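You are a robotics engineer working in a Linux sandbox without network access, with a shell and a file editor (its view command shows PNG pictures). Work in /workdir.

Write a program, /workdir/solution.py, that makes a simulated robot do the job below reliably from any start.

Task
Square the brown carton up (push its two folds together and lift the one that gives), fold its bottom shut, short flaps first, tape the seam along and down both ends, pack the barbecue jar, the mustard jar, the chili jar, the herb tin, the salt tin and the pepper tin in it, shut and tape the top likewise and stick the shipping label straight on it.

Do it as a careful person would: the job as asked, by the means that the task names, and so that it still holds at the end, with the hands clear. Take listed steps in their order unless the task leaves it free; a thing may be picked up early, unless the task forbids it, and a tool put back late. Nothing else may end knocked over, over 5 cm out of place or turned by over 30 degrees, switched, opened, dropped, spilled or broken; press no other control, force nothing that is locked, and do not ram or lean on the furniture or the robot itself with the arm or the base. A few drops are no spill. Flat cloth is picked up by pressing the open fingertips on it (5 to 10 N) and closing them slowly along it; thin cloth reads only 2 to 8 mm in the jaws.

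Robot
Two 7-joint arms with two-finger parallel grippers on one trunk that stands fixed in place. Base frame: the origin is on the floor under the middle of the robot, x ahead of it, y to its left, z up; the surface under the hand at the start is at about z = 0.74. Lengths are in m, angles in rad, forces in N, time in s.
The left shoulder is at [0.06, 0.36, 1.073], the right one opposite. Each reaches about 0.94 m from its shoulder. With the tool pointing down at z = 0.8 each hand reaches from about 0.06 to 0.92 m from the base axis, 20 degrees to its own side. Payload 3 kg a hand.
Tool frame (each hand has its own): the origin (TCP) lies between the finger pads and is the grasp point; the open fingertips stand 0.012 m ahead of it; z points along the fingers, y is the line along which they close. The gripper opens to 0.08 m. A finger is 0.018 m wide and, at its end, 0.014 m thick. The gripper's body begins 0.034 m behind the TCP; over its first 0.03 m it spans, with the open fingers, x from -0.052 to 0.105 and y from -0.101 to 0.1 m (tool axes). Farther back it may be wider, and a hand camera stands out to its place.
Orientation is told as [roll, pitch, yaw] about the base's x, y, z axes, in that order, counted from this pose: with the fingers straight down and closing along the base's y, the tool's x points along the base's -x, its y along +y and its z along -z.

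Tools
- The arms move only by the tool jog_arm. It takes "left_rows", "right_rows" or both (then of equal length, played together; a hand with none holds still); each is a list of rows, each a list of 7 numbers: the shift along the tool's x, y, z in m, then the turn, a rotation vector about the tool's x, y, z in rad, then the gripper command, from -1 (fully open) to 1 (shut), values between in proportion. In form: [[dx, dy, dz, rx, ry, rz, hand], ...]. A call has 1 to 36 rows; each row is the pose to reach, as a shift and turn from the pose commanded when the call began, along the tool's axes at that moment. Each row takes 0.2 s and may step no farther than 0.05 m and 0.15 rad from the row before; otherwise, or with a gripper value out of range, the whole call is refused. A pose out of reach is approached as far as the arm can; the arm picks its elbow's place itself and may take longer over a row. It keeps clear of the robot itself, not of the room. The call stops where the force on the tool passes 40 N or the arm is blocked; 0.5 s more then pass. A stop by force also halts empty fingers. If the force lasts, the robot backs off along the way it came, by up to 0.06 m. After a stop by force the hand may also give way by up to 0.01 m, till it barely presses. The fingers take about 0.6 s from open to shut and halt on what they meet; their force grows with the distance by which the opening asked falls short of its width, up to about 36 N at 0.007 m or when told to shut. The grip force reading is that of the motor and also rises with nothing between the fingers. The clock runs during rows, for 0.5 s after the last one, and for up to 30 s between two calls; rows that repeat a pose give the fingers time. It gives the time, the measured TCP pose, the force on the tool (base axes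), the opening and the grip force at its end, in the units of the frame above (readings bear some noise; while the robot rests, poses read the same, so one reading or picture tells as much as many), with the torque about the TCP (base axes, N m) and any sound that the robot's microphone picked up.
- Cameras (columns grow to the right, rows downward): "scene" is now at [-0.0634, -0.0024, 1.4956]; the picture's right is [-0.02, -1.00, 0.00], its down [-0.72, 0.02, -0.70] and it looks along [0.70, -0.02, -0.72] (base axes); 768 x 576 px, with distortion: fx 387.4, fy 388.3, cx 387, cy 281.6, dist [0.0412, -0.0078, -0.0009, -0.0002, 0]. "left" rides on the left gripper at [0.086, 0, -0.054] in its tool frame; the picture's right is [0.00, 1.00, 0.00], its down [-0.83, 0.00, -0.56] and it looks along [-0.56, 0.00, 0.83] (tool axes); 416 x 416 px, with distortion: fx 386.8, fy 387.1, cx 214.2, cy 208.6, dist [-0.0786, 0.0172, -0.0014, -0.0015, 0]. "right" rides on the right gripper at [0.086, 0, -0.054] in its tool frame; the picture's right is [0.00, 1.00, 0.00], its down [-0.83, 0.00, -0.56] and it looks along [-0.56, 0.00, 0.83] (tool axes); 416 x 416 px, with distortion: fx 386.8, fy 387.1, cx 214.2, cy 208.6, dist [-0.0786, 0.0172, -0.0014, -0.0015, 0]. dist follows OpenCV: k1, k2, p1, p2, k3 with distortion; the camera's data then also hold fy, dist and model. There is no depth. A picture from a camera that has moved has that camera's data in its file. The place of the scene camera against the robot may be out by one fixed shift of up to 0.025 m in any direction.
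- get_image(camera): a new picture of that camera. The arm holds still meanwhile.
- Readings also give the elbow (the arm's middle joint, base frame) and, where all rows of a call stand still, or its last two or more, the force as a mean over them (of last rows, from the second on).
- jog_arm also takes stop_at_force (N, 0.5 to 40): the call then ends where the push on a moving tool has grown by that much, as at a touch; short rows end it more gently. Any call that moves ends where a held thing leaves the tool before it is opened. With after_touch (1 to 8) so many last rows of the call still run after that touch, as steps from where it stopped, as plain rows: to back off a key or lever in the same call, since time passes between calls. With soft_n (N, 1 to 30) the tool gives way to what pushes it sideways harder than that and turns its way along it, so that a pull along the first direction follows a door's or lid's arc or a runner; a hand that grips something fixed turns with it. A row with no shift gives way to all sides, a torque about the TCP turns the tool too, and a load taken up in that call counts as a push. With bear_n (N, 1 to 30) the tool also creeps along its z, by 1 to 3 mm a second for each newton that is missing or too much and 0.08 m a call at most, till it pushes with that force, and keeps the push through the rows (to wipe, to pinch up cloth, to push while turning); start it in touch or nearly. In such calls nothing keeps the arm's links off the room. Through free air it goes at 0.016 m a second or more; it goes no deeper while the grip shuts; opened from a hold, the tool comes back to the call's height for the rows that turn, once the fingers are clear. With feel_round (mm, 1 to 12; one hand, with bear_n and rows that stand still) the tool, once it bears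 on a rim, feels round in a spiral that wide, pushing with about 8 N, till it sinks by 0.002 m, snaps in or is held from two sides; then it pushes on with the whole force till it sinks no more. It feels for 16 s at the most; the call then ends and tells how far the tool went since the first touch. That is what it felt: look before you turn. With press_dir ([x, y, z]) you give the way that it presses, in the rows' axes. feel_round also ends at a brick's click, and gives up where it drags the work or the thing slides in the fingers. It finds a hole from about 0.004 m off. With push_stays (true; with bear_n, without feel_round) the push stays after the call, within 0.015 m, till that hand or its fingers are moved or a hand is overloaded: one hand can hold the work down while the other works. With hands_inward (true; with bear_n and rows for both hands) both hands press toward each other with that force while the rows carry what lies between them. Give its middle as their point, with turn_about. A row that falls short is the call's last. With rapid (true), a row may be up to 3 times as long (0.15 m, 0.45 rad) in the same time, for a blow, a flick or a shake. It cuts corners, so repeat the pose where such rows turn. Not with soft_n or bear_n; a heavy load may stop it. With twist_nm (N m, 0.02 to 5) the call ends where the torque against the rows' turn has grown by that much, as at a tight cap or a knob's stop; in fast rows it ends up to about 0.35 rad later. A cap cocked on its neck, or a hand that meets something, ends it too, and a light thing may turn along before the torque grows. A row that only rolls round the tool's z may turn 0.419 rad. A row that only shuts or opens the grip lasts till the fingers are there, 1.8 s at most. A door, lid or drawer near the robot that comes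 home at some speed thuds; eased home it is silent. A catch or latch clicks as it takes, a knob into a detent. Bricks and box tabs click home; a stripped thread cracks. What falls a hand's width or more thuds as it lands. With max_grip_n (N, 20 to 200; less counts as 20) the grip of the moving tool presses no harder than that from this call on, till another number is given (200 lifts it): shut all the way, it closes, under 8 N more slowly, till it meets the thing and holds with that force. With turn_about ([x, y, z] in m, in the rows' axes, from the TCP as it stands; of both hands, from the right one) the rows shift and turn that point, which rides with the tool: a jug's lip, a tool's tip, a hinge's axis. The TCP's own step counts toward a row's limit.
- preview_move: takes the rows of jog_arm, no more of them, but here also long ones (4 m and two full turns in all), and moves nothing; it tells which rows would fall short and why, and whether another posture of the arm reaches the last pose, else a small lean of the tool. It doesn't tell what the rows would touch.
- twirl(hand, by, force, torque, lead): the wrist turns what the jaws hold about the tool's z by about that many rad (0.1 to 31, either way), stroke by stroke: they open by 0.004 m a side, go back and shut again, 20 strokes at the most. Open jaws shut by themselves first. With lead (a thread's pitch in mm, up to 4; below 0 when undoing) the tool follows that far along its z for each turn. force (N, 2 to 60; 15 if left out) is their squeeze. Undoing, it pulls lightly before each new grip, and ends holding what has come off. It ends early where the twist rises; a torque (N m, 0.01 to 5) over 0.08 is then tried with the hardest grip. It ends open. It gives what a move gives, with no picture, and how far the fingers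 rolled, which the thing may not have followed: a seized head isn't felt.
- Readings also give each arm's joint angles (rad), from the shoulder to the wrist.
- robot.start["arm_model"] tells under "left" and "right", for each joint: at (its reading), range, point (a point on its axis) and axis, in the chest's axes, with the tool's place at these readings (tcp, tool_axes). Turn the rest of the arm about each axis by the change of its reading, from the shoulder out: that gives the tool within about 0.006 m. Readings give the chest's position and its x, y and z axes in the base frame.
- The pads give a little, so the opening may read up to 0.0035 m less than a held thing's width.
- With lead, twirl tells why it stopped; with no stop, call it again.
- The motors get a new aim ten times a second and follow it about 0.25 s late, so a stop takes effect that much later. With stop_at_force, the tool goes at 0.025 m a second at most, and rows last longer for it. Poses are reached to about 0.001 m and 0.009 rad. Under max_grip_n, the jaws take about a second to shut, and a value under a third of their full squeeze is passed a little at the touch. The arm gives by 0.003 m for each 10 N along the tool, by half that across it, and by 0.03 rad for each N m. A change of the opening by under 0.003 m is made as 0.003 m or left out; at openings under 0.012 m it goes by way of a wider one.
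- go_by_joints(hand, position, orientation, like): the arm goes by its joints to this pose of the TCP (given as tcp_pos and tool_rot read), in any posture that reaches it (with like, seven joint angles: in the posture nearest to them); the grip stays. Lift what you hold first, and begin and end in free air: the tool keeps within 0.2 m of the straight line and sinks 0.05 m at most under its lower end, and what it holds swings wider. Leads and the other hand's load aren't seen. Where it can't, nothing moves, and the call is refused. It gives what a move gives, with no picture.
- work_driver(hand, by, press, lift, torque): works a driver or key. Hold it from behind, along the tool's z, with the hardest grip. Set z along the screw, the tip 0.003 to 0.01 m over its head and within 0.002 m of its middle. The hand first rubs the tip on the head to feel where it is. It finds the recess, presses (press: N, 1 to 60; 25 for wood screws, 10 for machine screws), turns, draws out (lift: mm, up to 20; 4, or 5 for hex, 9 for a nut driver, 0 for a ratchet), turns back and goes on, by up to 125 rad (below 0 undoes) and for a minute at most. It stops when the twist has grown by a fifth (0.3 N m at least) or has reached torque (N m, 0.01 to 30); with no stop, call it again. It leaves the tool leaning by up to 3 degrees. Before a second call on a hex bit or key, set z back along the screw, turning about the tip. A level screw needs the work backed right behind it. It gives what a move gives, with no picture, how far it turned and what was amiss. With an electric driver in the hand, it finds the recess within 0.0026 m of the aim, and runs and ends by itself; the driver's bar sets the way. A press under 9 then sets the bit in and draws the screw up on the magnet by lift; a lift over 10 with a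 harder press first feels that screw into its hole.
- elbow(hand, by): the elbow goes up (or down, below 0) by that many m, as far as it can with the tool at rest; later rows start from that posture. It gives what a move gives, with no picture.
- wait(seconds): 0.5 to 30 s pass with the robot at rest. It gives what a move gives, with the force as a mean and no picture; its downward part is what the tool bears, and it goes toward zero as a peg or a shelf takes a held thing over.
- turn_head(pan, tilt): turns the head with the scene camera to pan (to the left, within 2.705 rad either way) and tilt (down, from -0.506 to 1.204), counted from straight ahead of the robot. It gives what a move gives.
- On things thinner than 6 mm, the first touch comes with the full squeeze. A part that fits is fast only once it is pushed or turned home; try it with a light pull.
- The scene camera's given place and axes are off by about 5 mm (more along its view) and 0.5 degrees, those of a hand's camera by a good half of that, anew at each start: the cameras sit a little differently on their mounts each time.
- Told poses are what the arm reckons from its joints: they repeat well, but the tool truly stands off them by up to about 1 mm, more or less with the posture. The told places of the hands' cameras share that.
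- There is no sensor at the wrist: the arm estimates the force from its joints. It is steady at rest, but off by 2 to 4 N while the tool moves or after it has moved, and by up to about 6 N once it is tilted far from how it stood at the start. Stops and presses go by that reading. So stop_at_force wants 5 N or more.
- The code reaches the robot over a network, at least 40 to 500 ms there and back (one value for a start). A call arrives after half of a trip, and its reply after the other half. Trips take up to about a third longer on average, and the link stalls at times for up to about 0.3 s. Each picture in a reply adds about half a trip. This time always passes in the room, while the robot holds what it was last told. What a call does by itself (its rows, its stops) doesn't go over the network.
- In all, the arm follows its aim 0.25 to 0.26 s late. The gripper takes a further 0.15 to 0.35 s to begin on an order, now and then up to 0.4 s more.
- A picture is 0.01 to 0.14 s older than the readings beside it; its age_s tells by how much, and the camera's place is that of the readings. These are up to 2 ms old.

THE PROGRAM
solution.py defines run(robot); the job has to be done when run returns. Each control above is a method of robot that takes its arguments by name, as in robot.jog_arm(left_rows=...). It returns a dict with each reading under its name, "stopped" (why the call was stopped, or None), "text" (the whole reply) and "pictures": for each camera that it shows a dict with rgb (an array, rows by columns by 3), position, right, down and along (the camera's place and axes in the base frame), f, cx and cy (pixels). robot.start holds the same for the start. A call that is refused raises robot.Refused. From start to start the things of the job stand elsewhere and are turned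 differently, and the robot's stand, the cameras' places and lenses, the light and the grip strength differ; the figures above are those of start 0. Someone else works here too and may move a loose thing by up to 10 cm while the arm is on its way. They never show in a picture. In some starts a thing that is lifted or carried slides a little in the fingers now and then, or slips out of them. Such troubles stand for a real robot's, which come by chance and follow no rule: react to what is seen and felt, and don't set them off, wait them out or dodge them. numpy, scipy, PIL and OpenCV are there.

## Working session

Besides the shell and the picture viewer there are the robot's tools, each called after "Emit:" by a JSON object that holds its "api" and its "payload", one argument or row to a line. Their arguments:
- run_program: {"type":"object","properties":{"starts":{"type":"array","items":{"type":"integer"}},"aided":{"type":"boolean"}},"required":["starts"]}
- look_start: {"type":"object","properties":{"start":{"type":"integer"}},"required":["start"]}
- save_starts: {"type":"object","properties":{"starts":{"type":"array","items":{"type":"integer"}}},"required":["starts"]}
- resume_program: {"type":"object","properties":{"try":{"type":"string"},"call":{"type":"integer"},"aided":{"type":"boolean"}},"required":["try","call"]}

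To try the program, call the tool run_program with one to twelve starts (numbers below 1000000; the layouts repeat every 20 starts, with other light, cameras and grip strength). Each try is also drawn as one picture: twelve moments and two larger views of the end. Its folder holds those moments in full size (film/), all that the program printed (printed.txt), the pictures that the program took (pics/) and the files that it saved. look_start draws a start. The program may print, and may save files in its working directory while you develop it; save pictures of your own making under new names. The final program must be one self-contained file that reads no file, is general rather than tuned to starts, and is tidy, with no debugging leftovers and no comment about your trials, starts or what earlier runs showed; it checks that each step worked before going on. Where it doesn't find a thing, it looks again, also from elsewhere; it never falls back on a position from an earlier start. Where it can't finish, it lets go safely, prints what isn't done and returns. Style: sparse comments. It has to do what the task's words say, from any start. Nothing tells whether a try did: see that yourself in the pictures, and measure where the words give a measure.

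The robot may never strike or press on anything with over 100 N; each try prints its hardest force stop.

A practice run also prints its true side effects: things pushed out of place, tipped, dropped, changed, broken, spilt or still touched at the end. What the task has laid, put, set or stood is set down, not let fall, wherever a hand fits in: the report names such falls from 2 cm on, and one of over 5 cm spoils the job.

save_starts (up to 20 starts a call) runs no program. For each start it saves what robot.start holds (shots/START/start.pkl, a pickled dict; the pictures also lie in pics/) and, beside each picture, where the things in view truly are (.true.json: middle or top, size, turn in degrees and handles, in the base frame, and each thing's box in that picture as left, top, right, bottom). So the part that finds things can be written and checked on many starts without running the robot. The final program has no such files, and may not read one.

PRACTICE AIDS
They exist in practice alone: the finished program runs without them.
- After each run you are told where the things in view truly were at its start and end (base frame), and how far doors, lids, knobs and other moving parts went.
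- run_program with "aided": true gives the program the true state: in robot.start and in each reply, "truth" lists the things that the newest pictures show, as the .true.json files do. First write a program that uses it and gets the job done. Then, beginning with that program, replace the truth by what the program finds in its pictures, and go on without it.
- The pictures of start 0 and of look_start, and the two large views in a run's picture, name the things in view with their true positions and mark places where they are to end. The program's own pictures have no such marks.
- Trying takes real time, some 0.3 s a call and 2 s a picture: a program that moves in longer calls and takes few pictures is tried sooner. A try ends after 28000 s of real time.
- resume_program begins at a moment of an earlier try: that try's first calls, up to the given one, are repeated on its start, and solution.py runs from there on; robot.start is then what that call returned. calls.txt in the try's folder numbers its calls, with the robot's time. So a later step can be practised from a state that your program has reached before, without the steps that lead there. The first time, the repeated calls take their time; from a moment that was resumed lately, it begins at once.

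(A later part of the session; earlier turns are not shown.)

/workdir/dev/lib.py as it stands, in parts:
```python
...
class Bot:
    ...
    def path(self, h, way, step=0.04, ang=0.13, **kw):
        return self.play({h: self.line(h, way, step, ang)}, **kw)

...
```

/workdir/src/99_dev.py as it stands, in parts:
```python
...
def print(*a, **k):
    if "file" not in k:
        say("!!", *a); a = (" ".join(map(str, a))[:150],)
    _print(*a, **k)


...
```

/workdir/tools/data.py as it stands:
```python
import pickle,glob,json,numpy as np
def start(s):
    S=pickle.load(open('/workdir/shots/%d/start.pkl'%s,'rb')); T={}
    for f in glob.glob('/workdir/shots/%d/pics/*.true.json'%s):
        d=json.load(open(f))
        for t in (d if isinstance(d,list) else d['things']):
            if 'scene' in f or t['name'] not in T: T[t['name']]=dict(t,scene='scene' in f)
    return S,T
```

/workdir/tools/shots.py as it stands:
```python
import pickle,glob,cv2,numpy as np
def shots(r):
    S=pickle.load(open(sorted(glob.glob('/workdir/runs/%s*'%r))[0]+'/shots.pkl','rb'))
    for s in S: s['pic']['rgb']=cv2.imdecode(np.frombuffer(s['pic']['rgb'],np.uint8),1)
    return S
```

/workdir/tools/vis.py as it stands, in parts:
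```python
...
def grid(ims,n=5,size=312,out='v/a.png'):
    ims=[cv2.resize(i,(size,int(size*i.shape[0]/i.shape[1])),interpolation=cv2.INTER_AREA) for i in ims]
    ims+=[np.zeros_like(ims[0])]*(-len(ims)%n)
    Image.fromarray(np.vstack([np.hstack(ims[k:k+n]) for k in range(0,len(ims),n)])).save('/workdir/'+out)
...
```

Emit:
{"api": "run_program", "payload": {
  "starts": [106,111,107,1042,105,112,113,114,115,116,117,118],
  "aided": true
}}

```text
start 106: the program ran to its end; ended at 1093 s after 634 calls; force stops 0; side effects: none; picture: runs/100_start106/film.png
truly, at the start (base frame, m): brown carton middle [0.677, 0.0, 0.742], turned -98.0 degrees; barbecue jar middle [0.647, 0.296, 0.777], turned -136.0 degrees; brown carton inside top [0.633, 0.006, 0.828], turned -98.0 degrees; mustard jar middle [0.597, 0.207, 0.777], turned -13.0 degrees; chili jar middle [0.825, 0.217, 0.777], turned 161.0 degrees; herb tin middle [0.637, 0.394, 0.769], turned -154.0 degrees; salt tin middle [0.496, 0.239, 0.769], turned -9.0 degrees; pepper tin middle [0.733, 0.369, 0.769], turned -159.0 degrees; shipping label middle [0.583, -0.546, 0.815], turned -60.0 degrees; brown carton back wall middle [0.652, -0.168, 0.752], turned to 178.0 degrees (shut 90.0, open 0.0); brown carton back top flap middle [0.745, -0.182, 0.752], turned to 0.0 degrees (shut 90.0, open 0.0); brown carton back bottom flap middle [0.559, -0.155, 0.752], turned to 0.0 degrees (shut 90.0, open 0.0); red tape gun middle [0.651, -0.372, 0.769], turned 0.0 degrees; brown carton front top flap middle [0.77, -0.014, 0.742], turned to 0.0 degrees (shut 90.0, open 0.0); brown carton front bottom flap middle [0.584, 0.013, 0.742], turned to 0.0 degrees (shut 90.0, open 0.0); brown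 carton left wall middle [0.682, 0.034, 0.749], turned to 2.0 degrees (shut 90.0, open 0.0)
truly, at the end (base frame, m): brown carton middle [0.53, 0.048, 0.792], turned 24.0 degrees; shipping label middle [0.589, -0.066, 0.845], turned -66.0 degrees
truly, parts that move: brown carton back wall turns from 90 (shut) to 0 (open) degrees: 178 at the start, 47.5 to 178 on the way, 92.3 at the end; brown carton back top flap turns from 90 (shut) to 0 (open) degrees: 0 at the start, -109.2 to 90.3 on the way, 90.2 at the end; brown carton back bottom flap turns from 90 (shut) to 0 (open) degrees: 0 at the start, -109.3 to 90.3 on the way, 90 at the end; brown carton front top flap turns from 90 (shut) to 0 (open) degrees: 0 at the start, -111.7 to 90.3 on the way, 90.2 at the end; brown carton front bottom flap turns from 90 (shut) to 0 (open) degrees: 0 at the start, -111.8 to 90.3 on the way, 90 at the end; brown carton left wall turns from 90 (shut) to 0 (open) degrees: 2 at the start, 2 to 132.5 on the way, 87.7 at the end; brown carton right bottom flap turns from 90 (shut) to 0 (open) degrees: -0 at the start, -0.8 to 100.9 on the way, 89.7 at the end; brown carton left bottom flap turns from 90 (shut) to 0 (open) degrees: 0 at the start, -0.3 to 102.1 on the way, 89.7 at the end
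END take the hands away

start 111: the program ran to its end; ended at 1413 s after 748 calls; force stops 0; side effects: none; picture: runs/100_start111/film.png
truly, at the start (base frame, m): barbecue jar middle [0.346, 0.262, 0.777], turned 147.0 degrees; brown carton inside top [0.375, -0.048, 0.828], turned -75.0 degrees; mustard jar middle [0.427, 0.173, 0.777], turned 6.0 degrees; chili jar middle [0.569, 0.246, 0.777], turned 2.0 degrees; herb tin middle [0.301, 0.145, 0.769], turned 83.0 degrees; salt tin middle [0.552, 0.141, 0.769], turned -26.0 degrees; pepper tin middle [0.481, 0.309, 0.769], turned 132.0 degrees; shipping label middle [0.437, -0.573, 0.815], turned -99.0 degrees; brown carton back top flap middle [0.551, -0.178, 0.752], turned to 0.0 degrees (shut 90.0, open 0.0); brown carton back wall middle [0.461, -0.202, 0.752], turned to 178.0 degrees (shut 90.0, open 0.0); leaflet middle [0.781, -0.097, 0.873], turned -81.0 degrees; brown carton back bottom flap middle [0.37, -0.225, 0.752], turned to 0.0 degrees (shut 90.0, open 0.0); brown carton front top flap middle [0.509, -0.014, 0.742], turned to 0.0 degrees (shut 90.0, open 0.0); red tape gun middle [0.551, -0.433, 0.769], turned 0.0 degrees; brown carton left top flap middle [0.496, 0.019, 0.749], turned to 0.0 degrees (shut 90.0, open 0.0); brown carton left wall middle [0.409, -0.003, 0.749], turned to 2.0 degrees (shut 90.0, open 0.0)
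truly, at the end (base frame, m): brown carton middle [0.427, 0.074, 0.792], turned 37.0 degrees; shipping label middle [0.512, -0.02, 0.845], turned -52.0 degrees; label feeder middle [0.463, -0.577, 0.777], turned -99.0 degrees
truly, parts that move: brown carton back top flap turns from 90 (shut) to 0 (open) degrees: 0 at the start, -109.2 to 90.3 on the way, 90.2 at the end; brown carton back wall turns from 90 (shut) to 0 (open) degrees: 178 at the start, 47.7 to 178 on the way, 92.3 at the end; brown carton back bottom flap turns from 90 (shut) to 0 (open) degrees: 0 at the start, -108.5 to 90.3 on the way, 90 at the end; brown carton front top flap turns from 90 (shut) to 0 (open) degrees: 0 at the start, -112.3 to 90.3 on the way, 90.2 at the end; brown carton left top flap turns from 90 (shut) to 0 (open) degrees: 0 at the start, -121.9 to 100.6 on the way, 89.9 at the end; brown carton left wall turns from 90 (shut) to 0 (open) degrees: 2 at the start, 2 to 132.3 on the way, 87.7 at the end; brown carton left bottom flap turns from 90 (shut) to 0 (open) degrees: 0 at the start, -0.5 to 100 on the way, 89.7 at the end; brown carton front bottom flap turns from 90 (shut) to 0 (open) degrees: 0 at the start, -111.1 to 90.3 on the way, 90 at the end
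tape the top: a move fell short (out of reach)
stick the label on: a move fell short (out of reach)
END take the hands away

start 107: the program ran to its end; ended at 1126 s after 634 calls; force stops 0; side effects: none; picture: runs/100_start107/film.png
truly, at the start (base frame, m): brown carton middle [0.635, 0.035, 0.742], turned -90.0 degrees; barbecue jar middle [0.475, 0.208, 0.777], turned 119.0 degrees; brown carton inside top [0.59, 0.035, 0.828], turned -90.0 degrees; mustard jar middle [0.526, 0.408, 0.777], turned 84.0 degrees; chili jar middle [0.788, 0.212, 0.777], turned 157.0 degrees; herb tin middle [0.491, 0.33, 0.769], turned 177.0 degrees; salt tin middle [0.621, 0.337, 0.769], turned -174.0 degrees; pepper tin middle [0.824, 0.04, 0.769], turned -138.0 degrees; shipping label middle [0.71, -0.51, 0.815], turned -90.0 degrees; brown carton back bottom flap middle [0.541, -0.135, 0.752], turned to 0.0 degrees (shut 90.0, open 0.0); brown carton right bottom flap middle [0.545, -0.17, 0.745], turned to -0.0 degrees (shut 90.0, open 0.0); brown carton back wall middle [0.635, -0.135, 0.752], turned to 178.0 degrees (shut 90.0, open 0.0); brown carton front bottom flap middle [0.541, 0.035, 0.742], turned to 0.0 degrees (shut 90.0, open 0.0); brown carton left bottom flap middle [0.545, 0.07, 0.749], turned to 0.0 degrees (shut 90.0, open 0.0); brown carton left wall middle [0.635, 0.07, 0.749], turned to 2.0 degrees (shut 90.0, open 0.0); brown carton back top flap middle [0.729, -0.135, 0.752], turned to 0.0 degrees (shut 90.0, open 0.0)
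truly, at the end (base frame, m): brown carton middle [0.534, 0.048, 0.792], turned 24.0 degrees; shipping label middle [0.592, -0.068, 0.845], turned -65.0 degrees
truly, parts that move: brown carton back bottom flap turns from 90 (shut) to 0 (open) degrees: 0 at the start, -108.5 to 90.3 on the way, 90 at the end; brown carton right bottom flap turns from 90 (shut) to 0 (open) degrees: -0 at the start, -0 to 100.8 on the way, 89.7 at the end; brown carton back wall turns from 90 (shut) to 0 (open) degrees: 178 at the start, 47.8 to 178 on the way, 90.9 at the end; brown carton front bottom flap turns from 90 (shut) to 0 (open) degrees: 0 at the start, -110.1 to 90.3 on the way, 90 at the end; brown carton left bottom flap turns from 90 (shut) to 0 (open) degrees: 0 at the start, -0.1 to 100.9 on the way, 89.7 at the end; brown carton left wall turns from 90 (shut) to 0 (open) degrees: 2 at the start, 2 to 132.2 on the way, 89.1 at the end; brown carton back top flap turns from 90 (shut) to 0 (open) degrees: 0 at the start, -109.7 to 90.3 on the way, 90.2 at the end; brown carton left top flap turns from 90 (shut) to 0 (open) degrees: 0 at the start, -121.8 to 102.5 on the way, 89.9 at the end
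END take the hands away

start 1042: the program ran to its end; ended at 1155 s after 664 calls; force stops 0; side effects: none; picture: runs/100_start1042/film.png
truly, at the start (base frame, m): brown carton middle [0.535, 0.135, 0.742], turned -90.0 degrees; barbecue jar middle [0.67, 0.317, 0.777], turned 88.0 degrees; brown carton inside top [0.49, 0.135, 0.828], turned -90.0 degrees; mustard jar middle [0.725, 0.414, 0.777], turned -127.0 degrees; chili jar middle [0.518, 0.335, 0.777], turned -136.0 degrees; herb tin middle [0.463, 0.454, 0.769], turned 24.0 degrees; salt tin middle [0.589, 0.512, 0.769], turned 24.0 degrees; pepper tin middle [0.72, 0.122, 0.769], turned 31.0 degrees; shipping label middle [0.61, -0.41, 0.815], turned -90.0 degrees; brown carton back top flap middle [0.629, -0.035, 0.752], turned to 0.0 degrees (shut 90.0, open 0.0); brown carton back wall middle [0.535, -0.035, 0.752], turned to 178.0 degrees (shut 90.0, open 0.0); brown carton front top flap middle [0.629, 0.135, 0.742], turned to 0.0 degrees (shut 90.0, open 0.0); brown carton left top flap middle [0.625, 0.17, 0.749], turned to 0.0 degrees (shut 90.0, open 0.0); brown carton back bottom flap middle [0.441, -0.035, 0.752], turned to 0.0 degrees (shut 90.0, open 0.0); brown carton left wall middle [0.535, 0.17, 0.749], turned to 2.0 degrees (shut 90.0, open 0.0); leaflet middle [0.914, 0.05, 0.873], turned -90.0 degrees
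truly, at the end (base frame, m): brown carton middle [0.474, 0.093, 0.792], turned 31.0 degrees; shipping label middle [0.544, -0.013, 0.845], turned -58.0 degrees
truly, parts that move: brown carton back top flap turns from 90 (shut) to 0 (open) degrees: 0 at the start, -109.4 to 90.3 on the way, 90.2 at the end; brown carton back wall turns from 90 (shut) to 0 (open) degrees: 178 at the start, 47.6 to 178 on the way, 90.1 at the end; brown carton front top flap turns from 90 (shut) to 0 (open) degrees: 0 at the start, -111.2 to 90.3 on the way, 90.2 at the end; brown carton left top flap turns from 90 (shut) to 0 (open) degrees: 0 at the start, -122.9 to 103 on the way, 89.9 at the end; brown carton back bottom flap turns from 90 (shut) to 0 (open) degrees: 0 at the start, -109.2 to 90.3 on the way, 90 at the end; brown carton left wall turns from 90 (shut) to 0 (open) degrees: 2 at the start, 2 to 132.4 on the way, 89.9 at the end; brown carton left bottom flap turns from 90 (shut) to 0 (open) degrees: 0 at the start, 0 to 101.4 on the way, 89.7 at the end; brown carton front bottom flap turns from 90 (shut) to 0 (open) degrees: 0 at the start, -112.3 to 90.3 on the way, 90 at the end
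END take the hands away

start 105: the program ran to its end; ended at 1249 s after 647 calls; force stops 0; side effects: none; picture: runs/100_start105/film.png
truly, at the start (base frame, m): barbecue jar middle [0.557, 0.36, 0.777], turned 21.0 degrees; brown carton inside top [0.44, -0.015, 0.828], turned -90.0 degrees; mustard jar middle [0.566, 0.267, 0.777], turned -2.0 degrees; chili jar middle [0.673, 0.063, 0.777], turned 95.0 degrees; herb tin middle [0.639, 0.19, 0.769], turned -44.0 degrees; salt tin middle [0.486, 0.218, 0.769], turned -149.0 degrees; pepper tin middle [0.64, 0.307, 0.769], turned 97.0 degrees; shipping label middle [0.56, -0.56, 0.815], turned -90.0 degrees; brown carton back top flap middle [0.579, -0.185, 0.752], turned to 0.0 degrees (shut 90.0, open 0.0); brown carton back wall middle [0.485, -0.185, 0.752], turned to 178.0 degrees (shut 90.0, open 0.0); brown carton back bottom flap middle [0.391, -0.185, 0.752], turned to 0.0 degrees (shut 90.0, open 0.0); brown carton front top flap middle [0.579, -0.015, 0.742], turned to 0.0 degrees (shut 90.0, open 0.0); red tape gun middle [0.484, -0.411, 0.769], turned 10.0 degrees; brown carton left top flap middle [0.575, 0.02, 0.749], turned to 0.0 degrees (shut 90.0, open 0.0); brown carton left wall middle [0.485, 0.02, 0.749], turned to 2.0 degrees (shut 90.0, open 0.0); brown carton front bottom flap middle [0.391, -0.015, 0.742], turned to 0.0 degrees (shut 90.0, open 0.0)
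truly, at the end (base frame, m): brown carton middle [0.471, 0.022, 0.792], turned 32.0 degrees; shipping label middle [0.539, -0.086, 0.845], turned -58.0 degrees; red tape gun middle [0.485, -0.411, 0.769], turned 10.0 degrees
truly, parts that move: brown carton back top flap turns from 90 (shut) to 0 (open) degrees: 0 at the start, -110.7 to 90.3 on the way, 90.2 at the end; brown carton back wall turns from 90 (shut) to 0 (open) degrees: 178 at the start, 46.7 to 178 on the way, 90.9 at the end; brown carton back bottom flap turns from 90 (shut) to 0 (open) degrees: 0 at the start, -109.4 to 90.3 on the way, 90 at the end; brown carton front top flap turns from 90 (shut) to 0 (open) degrees: 0 at the start, -111.8 to 90.3 on the way, 90.2 at the end; brown carton left top flap turns from 90 (shut) to 0 (open) degrees: 0 at the start, -121.7 to 103.1 on the way, 89.9 at the end; brown carton left wall turns from 90 (shut) to 0 (open) degrees: 2 at the start, 2 to 133.3 on the way, 89.1 at the end; brown carton front bottom flap turns from 90 (shut) to 0 (open) degrees: 0 at the start, -111.3 to 90.3 on the way, 90 at the end; brown carton left bottom flap turns from 90 (shut) to 0 (open) degrees: 0 at the start, -0.1 to 100 on the way, 89.7 at the end
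END take the hands away

start 112: the program ran to its end; ended at 1314 s after 755 calls; force stops 1, the hardest at 40 N; side effects: none; picture: runs/100_start112/film.png
truly, at the start (base frame, m): brown carton middle [0.478, -0.029, 0.742], turned -83.0 degrees; barbecue jar middle [0.399, 0.165, 0.777], turned -96.0 degrees; brown carton inside top [0.434, -0.035, 0.828], turned -83.0 degrees; mustard jar middle [0.573, 0.186, 0.777], turned 144.0 degrees; chili jar middle [0.7, 0.163, 0.777], turned 31.0 degrees; herb tin middle [0.477, 0.249, 0.769], turned -91.0 degrees; salt tin middle [0.397, 0.329, 0.769], turned -130.0 degrees; pepper tin middle [0.69, 0.295, 0.769], turned 125.0 degrees; shipping label middle [0.642, -0.609, 0.815], turned -66.0 degrees; brown carton back top flap middle [0.594, -0.185, 0.752], turned to 0.0 degrees (shut 90.0, open 0.0); brown carton back wall middle [0.501, -0.197, 0.752], turned to 178.0 degrees (shut 90.0, open 0.0); red tape gun middle [0.589, -0.385, 0.769], turned 1.0 degrees; brown carton front top flap middle [0.571, -0.017, 0.742], turned to 0.0 degrees (shut 90.0, open 0.0); brown carton left top flap middle [0.563, 0.017, 0.749], turned to 0.0 degrees (shut 90.0, open 0.0); brown carton back bottom flap middle [0.407, -0.21, 0.752], turned to 0.0 degrees (shut 90.0, open 0.0); leaflet middle [0.904, -0.006, 0.873], turned -78.0 degrees
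truly, at the end (base frame, m): brown carton middle [0.467, 0.023, 0.792], turned 32.0 degrees; shipping label middle [0.538, -0.084, 0.845], turned -57.0 degrees
truly, parts that move: brown carton back top flap turns from 90 (shut) to 0 (open) degrees: 0 at the start, -110.1 to 90.3 on the way, 90.2 at the end; brown carton back wall turns from 90 (shut) to 0 (open) degrees: 178 at the start, 47.3 to 178 on the way, 90.9 at the end; brown carton front top flap turns from 90 (shut) to 0 (open) degrees: 0 at the start, -112.3 to 90.3 on the way, 90.2 at the end; brown carton left top flap turns from 90 (shut) to 0 (open) degrees: 0 at the start, -122.2 to 102.6 on the way, 89.9 at the end; brown carton back bottom flap turns from 90 (shut) to 0 (open) degrees: 0 at the start, -109.5 to 90.3 on the way, 90 at the end; brown carton left bottom flap turns from 90 (shut) to 0 (open) degrees: 0 at the start, -0.1 to 100.9 on the way, 89.7 at the end; brown carton front bottom flap turns from 90 (shut) to 0 (open) degrees: 0 at the start, -111.9 to 90.3 on the way, 90 at the end; brown carton left wall turns from 90 (shut) to 0 (open) degrees: 2 at the start, 2 to 132.7 on the way, 89.1 at the end
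pack the herb tin: a move fell short (stopped in row 5 (left hand): the held thing left the tool; the commanded pose is now the measured one)
pack the herb tin: a move fell short (stopped in row 3 (left hand): the held thing left the tool; the commanded pose is now the measured one)
tape the top: a move fell short (stopped in row 4 (right hand): the held thing left the tool; the commanded pose is now the measured one)
END take the hands away

start 113: the program ran to its end; ended at 1339 s after 707 calls; force stops 0; side effects: none; picture: runs/100_start113/film.png
truly, at the start (base frame, m): barbecue jar middle [0.431, 0.277, 0.777], turned -120.0 degrees; brown carton inside top [0.49, 0.035, 0.828], turned -90.0 degrees; mustard jar middle [0.53, 0.225, 0.777], turned -69.0 degrees; chili jar middle [0.545, 0.374, 0.777], turned -21.0 degrees; herb tin middle [0.649, 0.406, 0.769], turned 134.0 degrees; salt tin middle [0.711, 0.189, 0.769], turned -16.0 degrees; pepper tin middle [0.705, 0.038, 0.769], turned -180.0 degrees; shipping label middle [0.61, -0.51, 0.815], turned -90.0 degrees; brown carton back wall middle [0.535, -0.135, 0.752], turned to 178.0 degrees (shut 90.0, open 0.0); brown carton back top flap middle [0.629, -0.135, 0.752], turned to 0.0 degrees (shut 90.0, open 0.0); brown carton back bottom flap middle [0.441, -0.135, 0.752], turned to 0.0 degrees (shut 90.0, open 0.0); red tape gun middle [0.534, -0.361, 0.769], turned 10.0 degrees; brown carton front top flap middle [0.629, 0.035, 0.742], turned to 0.0 degrees (shut 90.0, open 0.0); brown carton left wall middle [0.535, 0.07, 0.749], turned to 2.0 degrees (shut 90.0, open 0.0); brown carton front bottom flap middle [0.441, 0.035, 0.742], turned to 0.0 degrees (shut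 90.0, open 0.0); brown carton left top flap middle [0.625, 0.07, 0.749], turned to 0.0 degrees (shut 90.0, open 0.0)
truly, at the end (base frame, m): brown carton middle [0.476, 0.024, 0.792], turned 32.0 degrees; shipping label middle [0.55, -0.083, 0.845], turned -58.0 degrees
truly, parts that move: brown carton back wall turns from 90 (shut) to 0 (open) degrees: 178 at the start, 47.2 to 178 on the way, 90.8 at the end; brown carton back top flap turns from 90 (shut) to 0 (open) degrees: 0 at the start, -107.6 to 90.3 on the way, 90.2 at the end; brown carton back bottom flap turns from 90 (shut) to 0 (open) degrees: 0 at the start, -108.7 to 90.3 on the way, 90 at the end; brown carton front top flap turns from 90 (shut) to 0 (open) degrees: 0 at the start, -112.3 to 90.3 on the way, 90.2 at the end; brown carton left wall turns from 90 (shut) to 0 (open) degrees: 2 at the start, 2 to 132.8 on the way, 89.2 at the end; brown carton front bottom flap turns from 90 (shut) to 0 (open) degrees: 0 at the start, -111 to 90.3 on the way, 90 at the end; brown carton left top flap turns from 90 (shut) to 0 (open) degrees: 0 at the start, -121.2 to 102.6 on the way, 89.9 at the end; brown carton left bottom flap turns from 90 (shut) to 0 (open) degrees: 0 at the start, 0 to 100.5 on the way, 89.7 at the end
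pack the barbecue jar: a move fell short (stopped in row 4 (left hand): the held thing left the tool; the commanded pose is now the measured one)
pack the herb tin: a move fell short (stopped in row 5 (left hand): the held thing left the tool; the commanded pose is now the measured one)
END take the hands away

start 114: the program ran to its end; ended at 1364 s after 633 calls; force stops 0; side effects: none; picture: runs/100_start114/film.png
truly, at the start (base frame, m): brown carton middle [0.585, -0.015, 0.742], turned -90.0 degrees; barbecue jar middle [0.466, 0.218, 0.777], turned 166.0 degrees; brown carton inside top [0.54, -0.015, 0.828], turned -90.0 degrees; mustard jar middle [0.626, 0.269, 0.777], turned -147.0 degrees; chili jar middle [0.675, 0.175, 0.777], turned -60.0 degrees; herb tin middle [0.422, 0.307, 0.769], turned -49.0 degrees; salt tin middle [0.524, 0.304, 0.769], turned -113.0 degrees; pepper tin middle [0.72, 0.274, 0.769], turned -156.0 degrees; shipping label middle [0.66, -0.56, 0.815], turned -90.0 degrees; brown carton back wall middle [0.585, -0.185, 0.752], turned to 178.0 degrees (shut 90.0, open 0.0); brown carton back bottom flap middle [0.491, -0.185, 0.752], turned to 0.0 degrees (shut 90.0, open 0.0); brown carton right bottom flap middle [0.495, -0.22, 0.745], turned to -0.0 degrees (shut 90.0, open 0.0); brown carton back top flap middle [0.679, -0.185, 0.752], turned to 0.0 degrees (shut 90.0, open 0.0); red tape gun middle [0.584, -0.411, 0.769], turned 10.0 degrees; brown carton front bottom flap middle [0.491, -0.015, 0.742], turned to 0.0 degrees (shut 90.0, open 0.0); brown carton left bottom flap middle [0.495, 0.02, 0.749], turned to 0.0 degrees (shut 90.0, open 0.0)
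truly, at the end (base frame, m): brown carton middle [0.5, 0.021, 0.792], turned 29.0 degrees; shipping label middle [0.564, -0.089, 0.845], turned -61.0 degrees
truly, parts that move: brown carton back wall turns from 90 (shut) to 0 (open) degrees: 178 at the start, 47.1 to 178 on the way, 90.1 at the end; brown carton back bottom flap turns from 90 (shut) to 0 (open) degrees: 0 at the start, -110.3 to 90.3 on the way, 90 at the end; brown carton right bottom flap turns from 90 (shut) to 0 (open) degrees: -0 at the start, -0 to 100.6 on the way, 89.7 at the end; brown carton back top flap turns from 90 (shut) to 0 (open) degrees: 0 at the start, -110.8 to 90.3 on the way, 90.2 at the end; brown carton front bottom flap turns from 90 (shut) to 0 (open) degrees: 0 at the start, -110.1 to 90.3 on the way, 90 at the end; brown carton left bottom flap turns from 90 (shut) to 0 (open) degrees: 0 at the start, 0 to 100.2 on the way, 89.7 at the end; brown carton left wall turns from 90 (shut) to 0 (open) degrees: 2 at the start, 2 to 132.9 on the way, 89.9 at the end; brown carton left top flap turns from 90 (shut) to 0 (open) degrees: 0 at the start, -121.8 to 101.2 on the way, 89.9 at the end
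END take the hands away

start 115: the program ran to its end; ended at 1640 s after 893 calls; force stops 0; side effects: none; picture: runs/100_start115/film.png
truly, at the start (base frame, m): brown carton middle [0.45, 0.113, 0.742], turned -84.0 degrees; barbecue jar middle [0.386, 0.314, 0.777], turned 117.0 degrees; brown carton inside top [0.406, 0.108, 0.828], turned -84.0 degrees; mustard jar middle [0.487, 0.381, 0.777], turned -77.0 degrees; chili jar middle [0.571, 0.316, 0.777], turned -29.0 degrees; herb tin middle [0.531, 0.475, 0.769], turned 168.0 degrees; salt tin middle [0.379, 0.494, 0.769], turned 159.0 degrees; pepper tin middle [0.655, 0.199, 0.769], turned 164.0 degrees; shipping label middle [0.54, -0.457, 0.815], turned -98.0 degrees; brown carton back top flap middle [0.56, -0.047, 0.752], turned to 0.0 degrees (shut 90.0, open 0.0); brown carton back wall middle [0.467, -0.056, 0.752], turned to 178.0 degrees (shut 90.0, open 0.0); brown carton front top flap middle [0.543, 0.122, 0.742], turned to 0.0 degrees (shut 90.0, open 0.0); brown carton left top flap middle [0.536, 0.157, 0.749], turned to 0.0 degrees (shut 90.0, open 0.0); brown carton left wall middle [0.447, 0.148, 0.749], turned to 2.0 degrees (shut 90.0, open 0.0); brown carton back bottom flap middle [0.374, -0.065, 0.752], turned to 0.0 degrees (shut 90.0, open 0.0); brown carton front bottom flap middle [0.357, 0.104, 0.742], turned to 0.0 degrees (shut 90.0, open 0.0)
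truly, at the end (base frame, m): brown carton middle [0.477, 0.097, 0.792], turned 31.0 degrees; shipping label middle [0.548, -0.009, 0.845], turned -58.0 degrees; label feeder middle [0.568, -0.465, 0.777], turned -97.0 degrees
truly, parts that move: brown carton back top flap turns from 90 (shut) to 0 (open) degrees: 0 at the start, -109.3 to 90.3 on the way, 90.2 at the end; brown carton back wall turns from 90 (shut) to 0 (open) degrees: 178 at the start, 47.7 to 178 on the way, 92.1 at the end; brown carton front top flap turns from 90 (shut) to 0 (open) degrees: 0 at the start, -111.6 to 90.3 on the way, 90.2 at the end; brown carton left top flap turns from 90 (shut) to 0 (open) degrees: 0 at the start, -121.8 to 102.2 on the way, 89.9 at the end; brown carton left wall turns from 90 (shut) to 0 (open) degrees: 2 at the start, 2 to 132.3 on the way, 87.9 at the end; brown carton back bottom flap turns from 90 (shut) to 0 (open) degrees: 0 at the start, -110 to 90.3 on the way, 90 at the end; brown carton front bottom flap turns from 90 (shut) to 0 (open) degrees: 0 at the start, -111.3 to 90.3 on the way, 90 at the end; brown carton left bottom flap turns from 90 (shut) to 0 (open) degrees: 0 at the start, 0 to 100 on the way, 89.7 at the end
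tape the bottom: a move fell short (stopped in row 5 (right hand): the held thing left the tool; the commanded pose is now the measured one)
tape the bottom: a move fell short (stopped in row 13 (right hand): the held thing left the tool; the commanded pose is now the measured one)
put the tape gun back: a move fell short (stopped in row 1 (right hand): the force on the tool changed by as much as was asked; the commanded pose now
pack the barbecue jar: the barbecue jar has moved
pack the chili jar: a move fell short (stopped in row 4 (left hand): the held thing left the tool; the commanded pose is now the measured one)
pack the salt tin: a move fell short (stopped in row 4 (left hand): the held thing left the tool; the commanded pose is now the measured one)
END take the hands away

start 116: the program ran to its end; ended at 1334 s after 733 calls; force stops 0; side effects: none; picture: runs/100_start116/film.png
truly, at the start (base frame, m): brown carton middle [0.585, -0.015, 0.742], turned -90.0 degrees; barbecue jar middle [0.68, 0.259, 0.777], turned -135.0 degrees; brown carton inside top [0.54, -0.015, 0.828], turned -90.0 degrees; mustard jar middle [0.775, 0.155, 0.777], turned -39.0 degrees; chili jar middle [0.589, 0.267, 0.777], turned 1.0 degrees; herb tin middle [0.496, 0.214, 0.769], turned -26.0 degrees; salt tin middle [0.514, 0.296, 0.769], turned 142.0 degrees; pepper tin middle [0.594, 0.184, 0.769], turned -19.0 degrees; shipping label middle [0.66, -0.56, 0.815], turned -90.0 degrees; brown carton back top flap middle [0.679, -0.185, 0.752], turned to 0.0 degrees (shut 90.0, open 0.0); brown carton back wall middle [0.585, -0.185, 0.752], turned to 178.0 degrees (shut 90.0, open 0.0); brown carton front top flap middle [0.679, -0.015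, 0.742], turned to 0.0 degrees (shut 90.0, open 0.0); brown carton left top flap middle [0.675, 0.02, 0.749], turned to 0.0 degrees (shut 90.0, open 0.0); brown carton back bottom flap middle [0.491, -0.185, 0.752], turned to 0.0 degrees (shut 90.0, open 0.0); brown carton left wall middle [0.585, 0.02, 0.749], turned to 2.0 degrees (shut 90.0, open 0.0); leaflet middle [0.964, -0.1, 0.873], turned -90.0 degrees
truly, at the end (base frame, m): brown carton middle [0.507, 0.022, 0.792], turned 29.0 degrees; shipping label middle [0.57, -0.088, 0.845], turned -61.0 degrees
truly, parts that move: brown carton back top flap turns from 90 (shut) to 0 (open) degrees: 0 at the start, -109.2 to 90.3 on the way, 90.2 at the end; brown carton back wall turns from 90 (shut) to 0 (open) degrees: 178 at the start, 47.3 to 178 on the way, 90.1 at the end; brown carton front top flap turns from 90 (shut) to 0 (open) degrees: 0 at the start, -112.5 to 90.3 on the way, 90.2 at the end; brown carton left top flap turns from 90 (shut) to 0 (open) degrees: 0 at the start, -121.6 to 100.8 on the way, 89.9 at the end; brown carton back bottom flap turns from 90 (shut) to 0 (open) degrees: 0 at the start, -110 to 90.3 on the way, 90 at the end; brown carton left wall turns from 90 (shut) to 0 (open) degrees: 2 at the start, 2 to 132.7 on the way, 89.9 at the end; brown carton left bottom flap turns from 90 (shut) to 0 (open) degrees: 0 at the start, 0 to 100.5 on the way, 89.7 at the end; brown carton front bottom flap turns from 90 (shut) to 0 (open) degrees: 0 at the start, -110.9 to 90.3 on the way, 90 at the end
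pack the mustard jar: a move fell short (stopped in row 5 (left hand): the held thing left the tool; the commanded pose is now the measured one)
END take the hands away

start 117: the program ran to its end; ended at 2377 s after 1458 calls; force stops 0; side effects: none; picture: runs/100_start117/film.png
truly, at the start (base frame, m): brown carton middle [0.473, 0.074, 0.742], turned -98.0 degrees; barbecue jar middle [0.317, 0.351, 0.777], turned 178.0 degrees; brown carton inside top [0.429, 0.08, 0.828], turned -98.0 degrees; mustard jar middle [0.712, 0.281, 0.777], turned 137.0 degrees; chili jar middle [0.403, 0.285, 0.777], turned -18.0 degrees; herb tin middle [0.479, 0.374, 0.769], turned 121.0 degrees; salt tin middle [0.589, 0.377, 0.769], turned 112.0 degrees; pepper tin middle [0.516, 0.26, 0.769], turned -6.0 degrees; shipping label middle [0.524, -0.514, 0.815], turned -52.0 degrees; brown carton back top flap middle [0.543, -0.107, 0.752], turned to 0.0 degrees (shut 90.0, open 0.0); brown carton back wall middle [0.45, -0.094, 0.752], turned to 178.0 degrees (shut 90.0, open 0.0); brown carton back bottom flap middle [0.357, -0.082, 0.752], turned to 0.0 degrees (shut 90.0, open 0.0); brown carton front top flap middle [0.566, 0.061, 0.742], turned to 0.0 degrees (shut 90.0, open 0.0); brown carton left top flap middle [0.567, 0.097, 0.749], turned to 0.0 degrees (shut 90.0, open 0.0); brown carton left wall middle [0.478, 0.109, 0.749], turned to 2.0 degrees (shut 90.0, open 0.0); red tape gun middle [0.567, -0.295, 0.769], turned 5.0 degrees
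truly, at the end (base frame, m): brown carton middle [0.478, 0.062, 0.792], turned 32.0 degrees; shipping label middle [0.548, -0.044, 0.845], turned -58.0 degrees; label feeder middle [0.545, -0.498, 0.777], turned -52.0 degrees
truly, parts that move: brown carton back top flap turns from 90 (shut) to 0 (open) degrees: 0 at the start, -110.1 to 90.3 on the way, 90.2 at the end; brown carton back wall turns from 90 (shut) to 0 (open) degrees: 178 at the start, 47.1 to 178 on the way, 91.1 at the end; brown carton back bottom flap turns from 90 (shut) to 0 (open) degrees: 0 at the start, -109.8 to 90.3 on the way, 90 at the end; brown carton front top flap turns from 90 (shut) to 0 (open) degrees: 0 at the start, -112.1 to 90.3 on the way, 90.2 at the end; brown carton left top flap turns from 90 (shut) to 0 (open) degrees: 0 at the start, -122.4 to 103.8 on the way, 89.9 at the end; brown carton left wall turns from 90 (shut) to 0 (open) degrees: 2 at the start, 2 to 132.9 on the way, 88.9 at the end; brown carton left bottom flap turns from 90 (shut) to 0 (open) degrees: 0 at the start, 0 to 101.3 on the way, 89.7 at the end; brown carton front bottom flap turns from 90 (shut) to 0 (open) degrees: 0 at the start, -111 to 90.3 on the way, 90 at the end
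tape the bottom: the tape doesn't cover the seam and both ends
tape the bottom: the tape doesn't cover the seam and both ends
tape the bottom: the tape doesn't cover the seam and both ends
tape the bottom: the tape doesn't cover the seam and both ends
tape the bottom: the tape doesn't cover the seam and both ends
tape the bottom: the tape doesn't cover the seam and both ends
tape the top: the tape doesn't cover the seam and both ends
END take the hands away

start 118: the program ran to its end; ended at 1258 s after 669 calls; force stops 0; side effects: none; picture: runs/100_start118/film.png
truly, at the start (base frame, m): brown carton middle [0.485, 0.135, 0.742], turned -90.0 degrees; barbecue jar middle [0.471, 0.29, 0.777], turned 82.0 degrees; brown carton inside top [0.44, 0.135, 0.828], turned -90.0 degrees; mustard jar middle [0.656, 0.334, 0.777], turned 21.0 degrees; chili jar middle [0.376, 0.293, 0.777], turned -163.0 degrees; herb tin middle [0.318, 0.417, 0.769], turned 98.0 degrees; salt tin middle [0.459, 0.506, 0.769], turned 30.0 degrees; pepper tin middle [0.622, 0.474, 0.769], turned 116.0 degrees; shipping label middle [0.56, -0.41, 0.815], turned -90.0 degrees; brown carton back bottom flap middle [0.391, -0.035, 0.752], turned to 0.0 degrees (shut 90.0, open 0.0); brown carton back wall middle [0.485, -0.035, 0.752], turned to 178.0 degrees (shut 90.0, open 0.0); brown carton front bottom flap middle [0.391, 0.135, 0.742], turned to 0.0 degrees (shut 90.0, open 0.0); brown carton left bottom flap middle [0.395, 0.17, 0.749], turned to 0.0 degrees (shut 90.0, open 0.0); brown carton left wall middle [0.485, 0.17, 0.749], turned to 2.0 degrees (shut 90.0, open 0.0); brown carton back top flap middle [0.579, -0.035, 0.752], turned to 0.0 degrees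 (shut 90.0, open 0.0); brown carton front top flap middle [0.579, 0.135, 0.742], turned to 0.0 degrees (shut 90.0, open 0.0)
truly, at the end (base frame, m): brown carton middle [0.473, 0.093, 0.792], turned 31.0 degrees; shipping label middle [0.541, -0.015, 0.845], turned -59.0 degrees
truly, parts that move: brown carton back bottom flap turns from 90 (shut) to 0 (open) degrees: 0 at the start, -109.3 to 90.3 on the way, 90 at the end; brown carton back wall turns from 90 (shut) to 0 (open) degrees: 178 at the start, 47.6 to 178 on the way, 90.6 at the end; brown carton front bottom flap turns from 90 (shut) to 0 (open) degrees: 0 at the start, -111.5 to 90.3 on the way, 90 at the end; brown carton left bottom flap turns from 90 (shut) to 0 (open) degrees: 0 at the start, 0 to 100.1 on the way, 89.7 at the end; brown carton left wall turns from 90 (shut) to 0 (open) degrees: 2 at the start, 2 to 132.4 on the way, 89.4 at the end; brown carton back top flap turns from 90 (shut) to 0 (open) degrees: 0 at the start, -110.3 to 90.3 on the way, 90.2 at the end; brown carton front top flap turns from 90 (shut) to 0 (open) degrees: 0 at the start, -113 to 90.3 on the way, 90.2 at the end; brown carton left top flap turns from 90 (shut) to 0 (open) degrees: 0 at the start, -120.9 to 101.4 on the way, 89.9 at the end
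END take the hands away
```

```bash
cd /workdir && cat tools/L.sh tools/ends.py; grep -n "see taped\|^!!\|^===" runs/100_start117/log.txt | cut -c1-70 | awk '/see taped/{printf " %s",$NF; next}{printf "\n%s",$0}' | sed -n 7,32p
```

```text
#!/bin/bash
# L.sh RUN PATTERN [before] [after] [width]: log lines round the first match
f=$(ls -d /workdir/runs/$1*/ | head -1)log.txt
n=$(grep -n -- "$2" $f | sed -n "${6:-1}p" | cut -d: -f1); a=$((n-${3:-0})); [ $a -lt 1 ] && a=1
sed -n "$a,$((n+${4:-10}))p" $f | sed 's/  */ /g; s/\[ /[/g; s/ \]/]/g; s/\([ \[-]\)0\./\1./g; s/[^ ]*>\([a-z_]*:[0-9]*\) /\1 /; s/the force on the tool changed by as much as was asked.*/TOUCH/' | cut -c1-${5:-200}
"""ends.py RUN: per start the four pictures of the tape's ends (bottom, top) and the last look at the label"""
import sys; sys.path.insert(0,'/workdir/tools')
from vis import *
ims=[]
for r in sys.argv[1:]:
    S=shots(r); t=[s for s in S if s.get('what')=='tails']
    b=[s for s in t if 'bottom' in s['step']][-2:]; u=[s for s in t if 'top' in s['step']][-2:]
    ims+=[s['pic']['rgb'] for s in b+u+S[-1:]]
grid(ims,5,300)
156:=== 5 fold the bottom shut (after call 144)
198:=== 6 tape the bottom (after call 189) 1.00 0.00
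285:!! tape the bottom: the tape doesn't cover the seam and both ends 1.00 0.00 1.00 0.11
395:!! tape the bottom: the tape doesn't cover the seam and both ends 1.00 0.00 1.00 0.00
506:!! tape the bottom: the tape doesn't cover the seam and both ends 1.00 0.11 1.00 0.00
616:!! tape the bottom: the tape doesn't cover the seam and both ends 1.00 0.00 1.00 0.00
726:!! tape the bottom: the tape doesn't cover the seam and both ends 1.00 0.00 1.00 0.00
837:!! tape the bottom: the tape doesn't cover the seam and both ends 1.00 0.11 1.00 1.00 1.00 1.00
947:=== 7 put the tape gun back (after call 949)
952:=== 8 turn the carton upright (after call 953)
974:=== 9 open the top flaps (after call 976)
998:=== 10 pack the barbecue jar (after call 1002)
1023:=== 11 pack the mustard jar (after call 1025)
1048:=== 12 pack the chili jar (after call 1049)
1077:=== 13 pack the herb tin (after call 1075)
1105:=== 14 pack the salt tin (after call 1100)
1130:=== 15 pack the pepper tin (after call 1124)
1155:=== 16 fold the top shut (after call 1148)
1188:=== 17 tape the top (after call 1183) 1.00 0.00
1279:!! tape the top: the tape doesn't cover the seam and both ends 1.00 0.00 1.00 1.00 1.00 1.00
1393:=== 18 put the tape gun back again (after call 1389)
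1398:=== 19 stick the label on (after call 1393)
1455:=== 20 take the hands away (after call 1454)
1460:!! END take the hands away
```

```bash
cd /workdir && awk '/=== 6/{f=1} f&&/^!!/{exit} f' runs/100_start117/log.txt | grep " tape:" | sed 's/ q\[[^]]*\]//g; s/  */ /g' | cut -c1-170 | head -60
```

```text
(no output)
```

```bash
cd /workdir && sed -n 215,285p runs/100_start117/log.txt | sed 's/ q\[[^]]*\]//g; s/  */ /g; s/\([ \[-]\)0\./\1./g' | cut -c1-150; cat > /tmp/w.py <<'EOF'
import sys; sys.path.insert(0,'/workdir/tools')
from vis import *
S=shots('100_start117'); t=[s for s in S if s.get('what')=='tails']
print([(s['call'],s['cam']) for s in t])
grid([s['pic']['rgb'] for s in t if s['cam']=='left'][:16],4,330)
EOF
python3 /tmp/w.py
```

```text
 207 392.6 ind_box:1112>seek:1038>stand_beside:1104 | r [ .662 -.244 1.129] F[ 0 -3 -1] w0.0796
 see box [ .518 -.016 31.316] L0.80 S0.70 .69 err 2 mm -.7 deg [90. 90. 90. 90.] | 
 209 395.8 >take_gun:1609>find_label:1133>seek:1038 | r [ .662 -.352 1.129] F[-1 -2 2] w0.0796
 210 398.7 >take_gun:1609>find_label:1133>seek:1038 | r [ .496 -.539 .994] F[ 1 -1 -1] w0.0596
 211 399.6 >take_gun:1609>find_label:1133>seek:1038 | r [ .496 -.538 .995] F[0 0 0] w0.0596
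 see label [ .524 -.514 37.958] L0.64 S0.72 .72 err 0 mm -.0 deg 
 213 402.5 85>take_gun:1610>find_gun:1119>seek:1038 | r [ .513 -.354 .99 ] F[-1 -1 -1] w0.0596
 214 404.1 85>take_gun:1610>find_gun:1119>seek:1038 | r [ .514 -.317 .99 ] F[ 0 -2 -1] w0.0596
 see gun [ .533 -.316 5.328] S1.00 1.00 
 216 406.1 ke_gun:1613>slide_gun:1599>grip_gun:1589 | r [ .534 -.315 .814] F[1 0 0] w0.0596
 217 407.9 ke_gun:1613>slide_gun:1599>grip_gun:1590 | r [ .534 -.315 .785] F[ 0 -2 0] w0.0596
 218 409.7 ke_gun:1613>slide_gun:1599>grip_gun:1591 | r [ .533 -.315 .785] F[ 0 -2 3] w0.0218
 219 410.8 5>tape:1785>take_gun:1613>slide_gun:1600 | r [ .533 -.305 .785] F[ 2 -2 2] w0.0218
 220 412.3 5>tape:1785>take_gun:1613>slide_gun:1601 | r [ .533 -.305 .785] F[ 1 -1 0] w0.0600
 221 413.9 85>take_gun:1614>find_gun:1119>seek:1038 | r [ .533 -.306 .96 ] F[ 1 -2 0] w0.0600
 222 415.0 85>take_gun:1614>find_gun:1119>seek:1038 | r [ .533 -.353 .96 ] F[ 0 -2 -1] w0.0600
 223 415.9 85>take_gun:1614>find_gun:1119>seek:1038 | r [ .512 -.353 .989] F[ 1 -1 -1] w0.0600
 224 417.0 85>take_gun:1614>find_gun:1119>seek:1038 | r [ .513 -.307 .991] F[ 1 -1 0] w0.0600
 see gun [ .532 -.306 5.394] S0.99 .99 
 226 418.9 85>tape:1785>take_gun:1615>grip_gun:1589 | r [ .532 -.305 .815] F[ 0 -4 0] w0.0600
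 227 421.4 85>tape:1785>take_gun:1615>grip_gun:1590 | r [ .532 -.306 .769] F[ 0 -1 0] w0.0600
 228 423.1 85>tape:1785>take_gun:1615>grip_gun:1591 | r [ .532 -.305 .77 ] F[ 0 -1 0] w0.0220
 229 425.8 pt:993>tried:985>tape:1785>take_gun:1616 | r [ .532 -.306 1.06 ] F[ 0 -2 -6] w0.0220
 230 426.8 attempt:993>tried:985>tape:1787 | r [ .532 -.353 1.06 ] F[ 0 -2 -4] w0.0220
 231 430.3 attempt:993>tried:985>tape:1787 | r [ .663 -.353 1.137] F[ 1 -1 -5] w0.0220
 232 433.2 attempt:993>tried:985>tape:1787 | r [.663 .066 1.136] F[ 1 0 -4] w0.0220
 233 434.6 attempt:993>tried:985>tape:1787 | r [.663 .065 1.136] F[ 1 -1 -5] w0.0220
 234 436.2 attempt:993>tried:985>tape:1787 | r [.67 .07 1.059] F[ 0 -1 -4] w0.0220
 235 437.5 attempt:993>tried:985>tape:1787 | r [.659 .063 1.058] F[ 3 2 -4] w0.0224
 236 438.4 attempt:993>tried:985>tape:1787 | r [.658 .062 1.059] F[ 4 2 -5] w0.0224
 237 439.2 attempt:993>tried:985>tape:1787 | r [.656 .061 1.059] F[ 5 2 -4] w0.0226 >> heard: rip
 238 440.9 attempt:993>tried:985>tape:1787 | r [.655 .061 1.086] F[ 4 1 -6] w0.0226
 239 443.2 attempt:993>tried:985>tape:1787 | r [.629 .044 1.121] F[1 0 0] w0.0220
 240 444.6 attempt:993>tried:985>tape:1787 | r [.628 .045 1.121] F[ 0 -1 10] w0.0220 >> heard: snap, rip
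 241 445.5 attempt:993>tried:985>tape:1787 | r [.628 .044 1.121] F[1 0 6] w0.0220
 242 446.4 attempt:993>tried:985>tape:1787 | r [.628 .044 1.121] F[1 0 4] w0.0220
 243 447.7 attempt:993>tried:985>tape:1787 | r [.6 .027 1.122] F[2 0 5] w0.0220 >> heard: rip
 244 451.1 pt:993>tried:985>tape:1788>hold_box:1761 | l [.456 .083 .996] F[ 1 -1 -1] w0.0752
 245 453.0 pt:993>tried:985>tape:1788>hold_box:1762 | l [.482 .041 .952] F[0 0 1] w0.0752
 246 454.7 pt:993>tried:985>tape:1788>hold_box:1763 | l [.483 .041 .944] F[ 1 0 19] w0.0752
 247 456.1 pt:993>tried:985>tape:1788>hold_box:1764 | l [.483 .041 .944] F[ 0 0 22] w0.0752
 248 458.4 attempt:993>tried:985>tape:1789 | r [ .536 -.012 1.108] F[2 0 4] w0.0220
 249 460.9 attempt:993>tried:985>tape:1789 | r [ .458 -.061 1.092] F[2 0 2] w0.0220 >> heard: rip, rip
 250 463.3 attempt:993>tried:985>tape:1789 | r [ .39 -.102 1.085] F[ 0 -2 3] w0.0220 >> heard: rip, rip
 251 465.6 attempt:993>tried:985>tape:1789 | r [ .337 -.135 1.08 ] F[ 0 -1 1] w0.0222 >> heard: rip, rip
 252 466.5 attempt:993>tried:985>tape:1789 | r [ .337 -.135 1.08 ] F[ 0 -1 4] w0.0222
 253 468.9 attempt:993>tried:985>tape:1790 | r [ .277 -.171 1.022] F[ 2 0 -4] w0.0220
 254 470.2 attempt:993>tried:985>tape:1790 | r [ .284 -.167 1.017] F[-4 -4 -4] w0.0232 >> heard: rip
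 255 471.5 attempt:993>tried:985>tape:1790 | r [ .285 -.166 .999] F[-3 -3 -3] w0.0232 >> heard: rip
 256 472.8 attempt:993>tried:985>tape:1790 | r [ .285 -.166 .983] F[-4 -3 -3] w0.0232
 257 475.0 attempt:993>tried:985>tape:1790 | r [ .329 -.139 1.033] F[ 0 -2 -4] w0.0232 >> heard: snap
 258 476.9 pt:993>tried:985>tape:1791>lift_gun:1627 | r [ .342 -.191 1.148] F[ 1 0 -5] w0.0230
 259 478.1 attempt:993>tried:985>tape:1792 | l [.457 .084 1.035] F[ 0 0 -1] w0.0752
 260 480.0 >tape:1793>return_gun:1632>lift_gun:1627 | r [ .342 -.191 1.147] F[ 0 1 -4] w0.0228
 261 480.9 :993>tried:985>tape:1793>return_gun:1634 | r [ .342 -.218 1.147] F[ 0 -1 -3] w0.0228
 262 484.2 :993>tried:985>tape:1793>return_gun:1634 | r [ .533 -.306 1.029] F[-1 -1 -6] w0.0220
 263 485.1 :993>tried:985>tape:1793>return_gun:1634 | r [ .532 -.307 1.029] F[ 1 -1 -6] w0.0220
 264 487.3 :993>tried:985>tape:1793>return_gun:1635 | r [ .532 -.307 .786] F[ 1 -2 -5] w0.0220
 265 489.6 :993>tried:985>tape:1793>return_gun:1636 | r [ .533 -.307 .77 ] F[ 1 -2 -2] w0.0220 >> stopped in row 7 (right hand): the force on the tool
 266 491.1 :993>tried:985>tape:1793>return_gun:1637 | r [ .533 -.307 .77 ] F[ 0 -1 0] w0.0600
 267 492.2 :993>tried:985>tape:1793>return_gun:1638 | r [ .532 -.306 .814] F[ 0 -2 -1] w0.0600
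 268 494.0 >find_box:1112>seek:1038>stand_over:1098 | r [ .534 -.305 1.046] F[ 0 -1 -1] w0.0600
 269 497.8 >find_box:1112>seek:1038>stand_over:1099 | l [.433 .132 1.139] F[-1 0 0] w0.0800 | r [ .608 -.165 1.145] F[ 0 -1 0] w0.0800
 270 498.6 >find_box:1112>seek:1038>stand_over:1099 | l [.432 .124 1.145] F[-1 -1 0] w0.0800 | r [ .604 -.158 1.145] F[-1 -2 0] w0.0800
 see box [ .516 -.013 32.113] S0.79 .79 err 3 mm .1 deg [90. 90. 90. 90.] | 
 273 500.1 pt:993>tried:985>tape:1794>is_taped:1772 | l [.432 .133 1.146] F[-1 -1 0] w0.0800 | r [ .604 -.167 1.145] F[ 1 -2 0] w0.0800
 274 503.2 pt:993>tried:985>tape:1794>is_taped:1772 | l [.686 .137 1.058] F[-1 0 1] w0.0800 | r [ .347 -.162 1.059] F[ 1 -1 0] w0.0800
 275 504.5 pt:993>tried:985>tape:1794>is_taped:1772 | l [.685 .092 1.06 ] F[0 0 0] w0.0800 | r [ .346 -.119 1.059] F[ 2 -1 -1] w0.0800
 see taped 1.00
 see taped .00
!! tape the bottom: the tape doesn't cover the seam and both ends
[(276, 'left'), (277, 'right'), (301, 'left'), (302, 'right'), (388, 'left'), (389, 'right'), (413, 'left'), (414, 'right'), (501, 'left'), (502, 'right'), (526, 'left'), (527, 'right'), (613, 'left'), (614, 'right'), (638, 'left'), (639, 'right'), (725, 'left'), (726, 'right'), (750, 'left'), (751, 'right'), (838, 'left'), (839, 'right'), (863, 'left'), (864, 'right'), (948, 'left'), (949, 'right'), (1274, 'left'), (1275, 'right'), (1302, 'left'), (1303, 'right'), (1388, 'left'), (1389, 'right')]
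```

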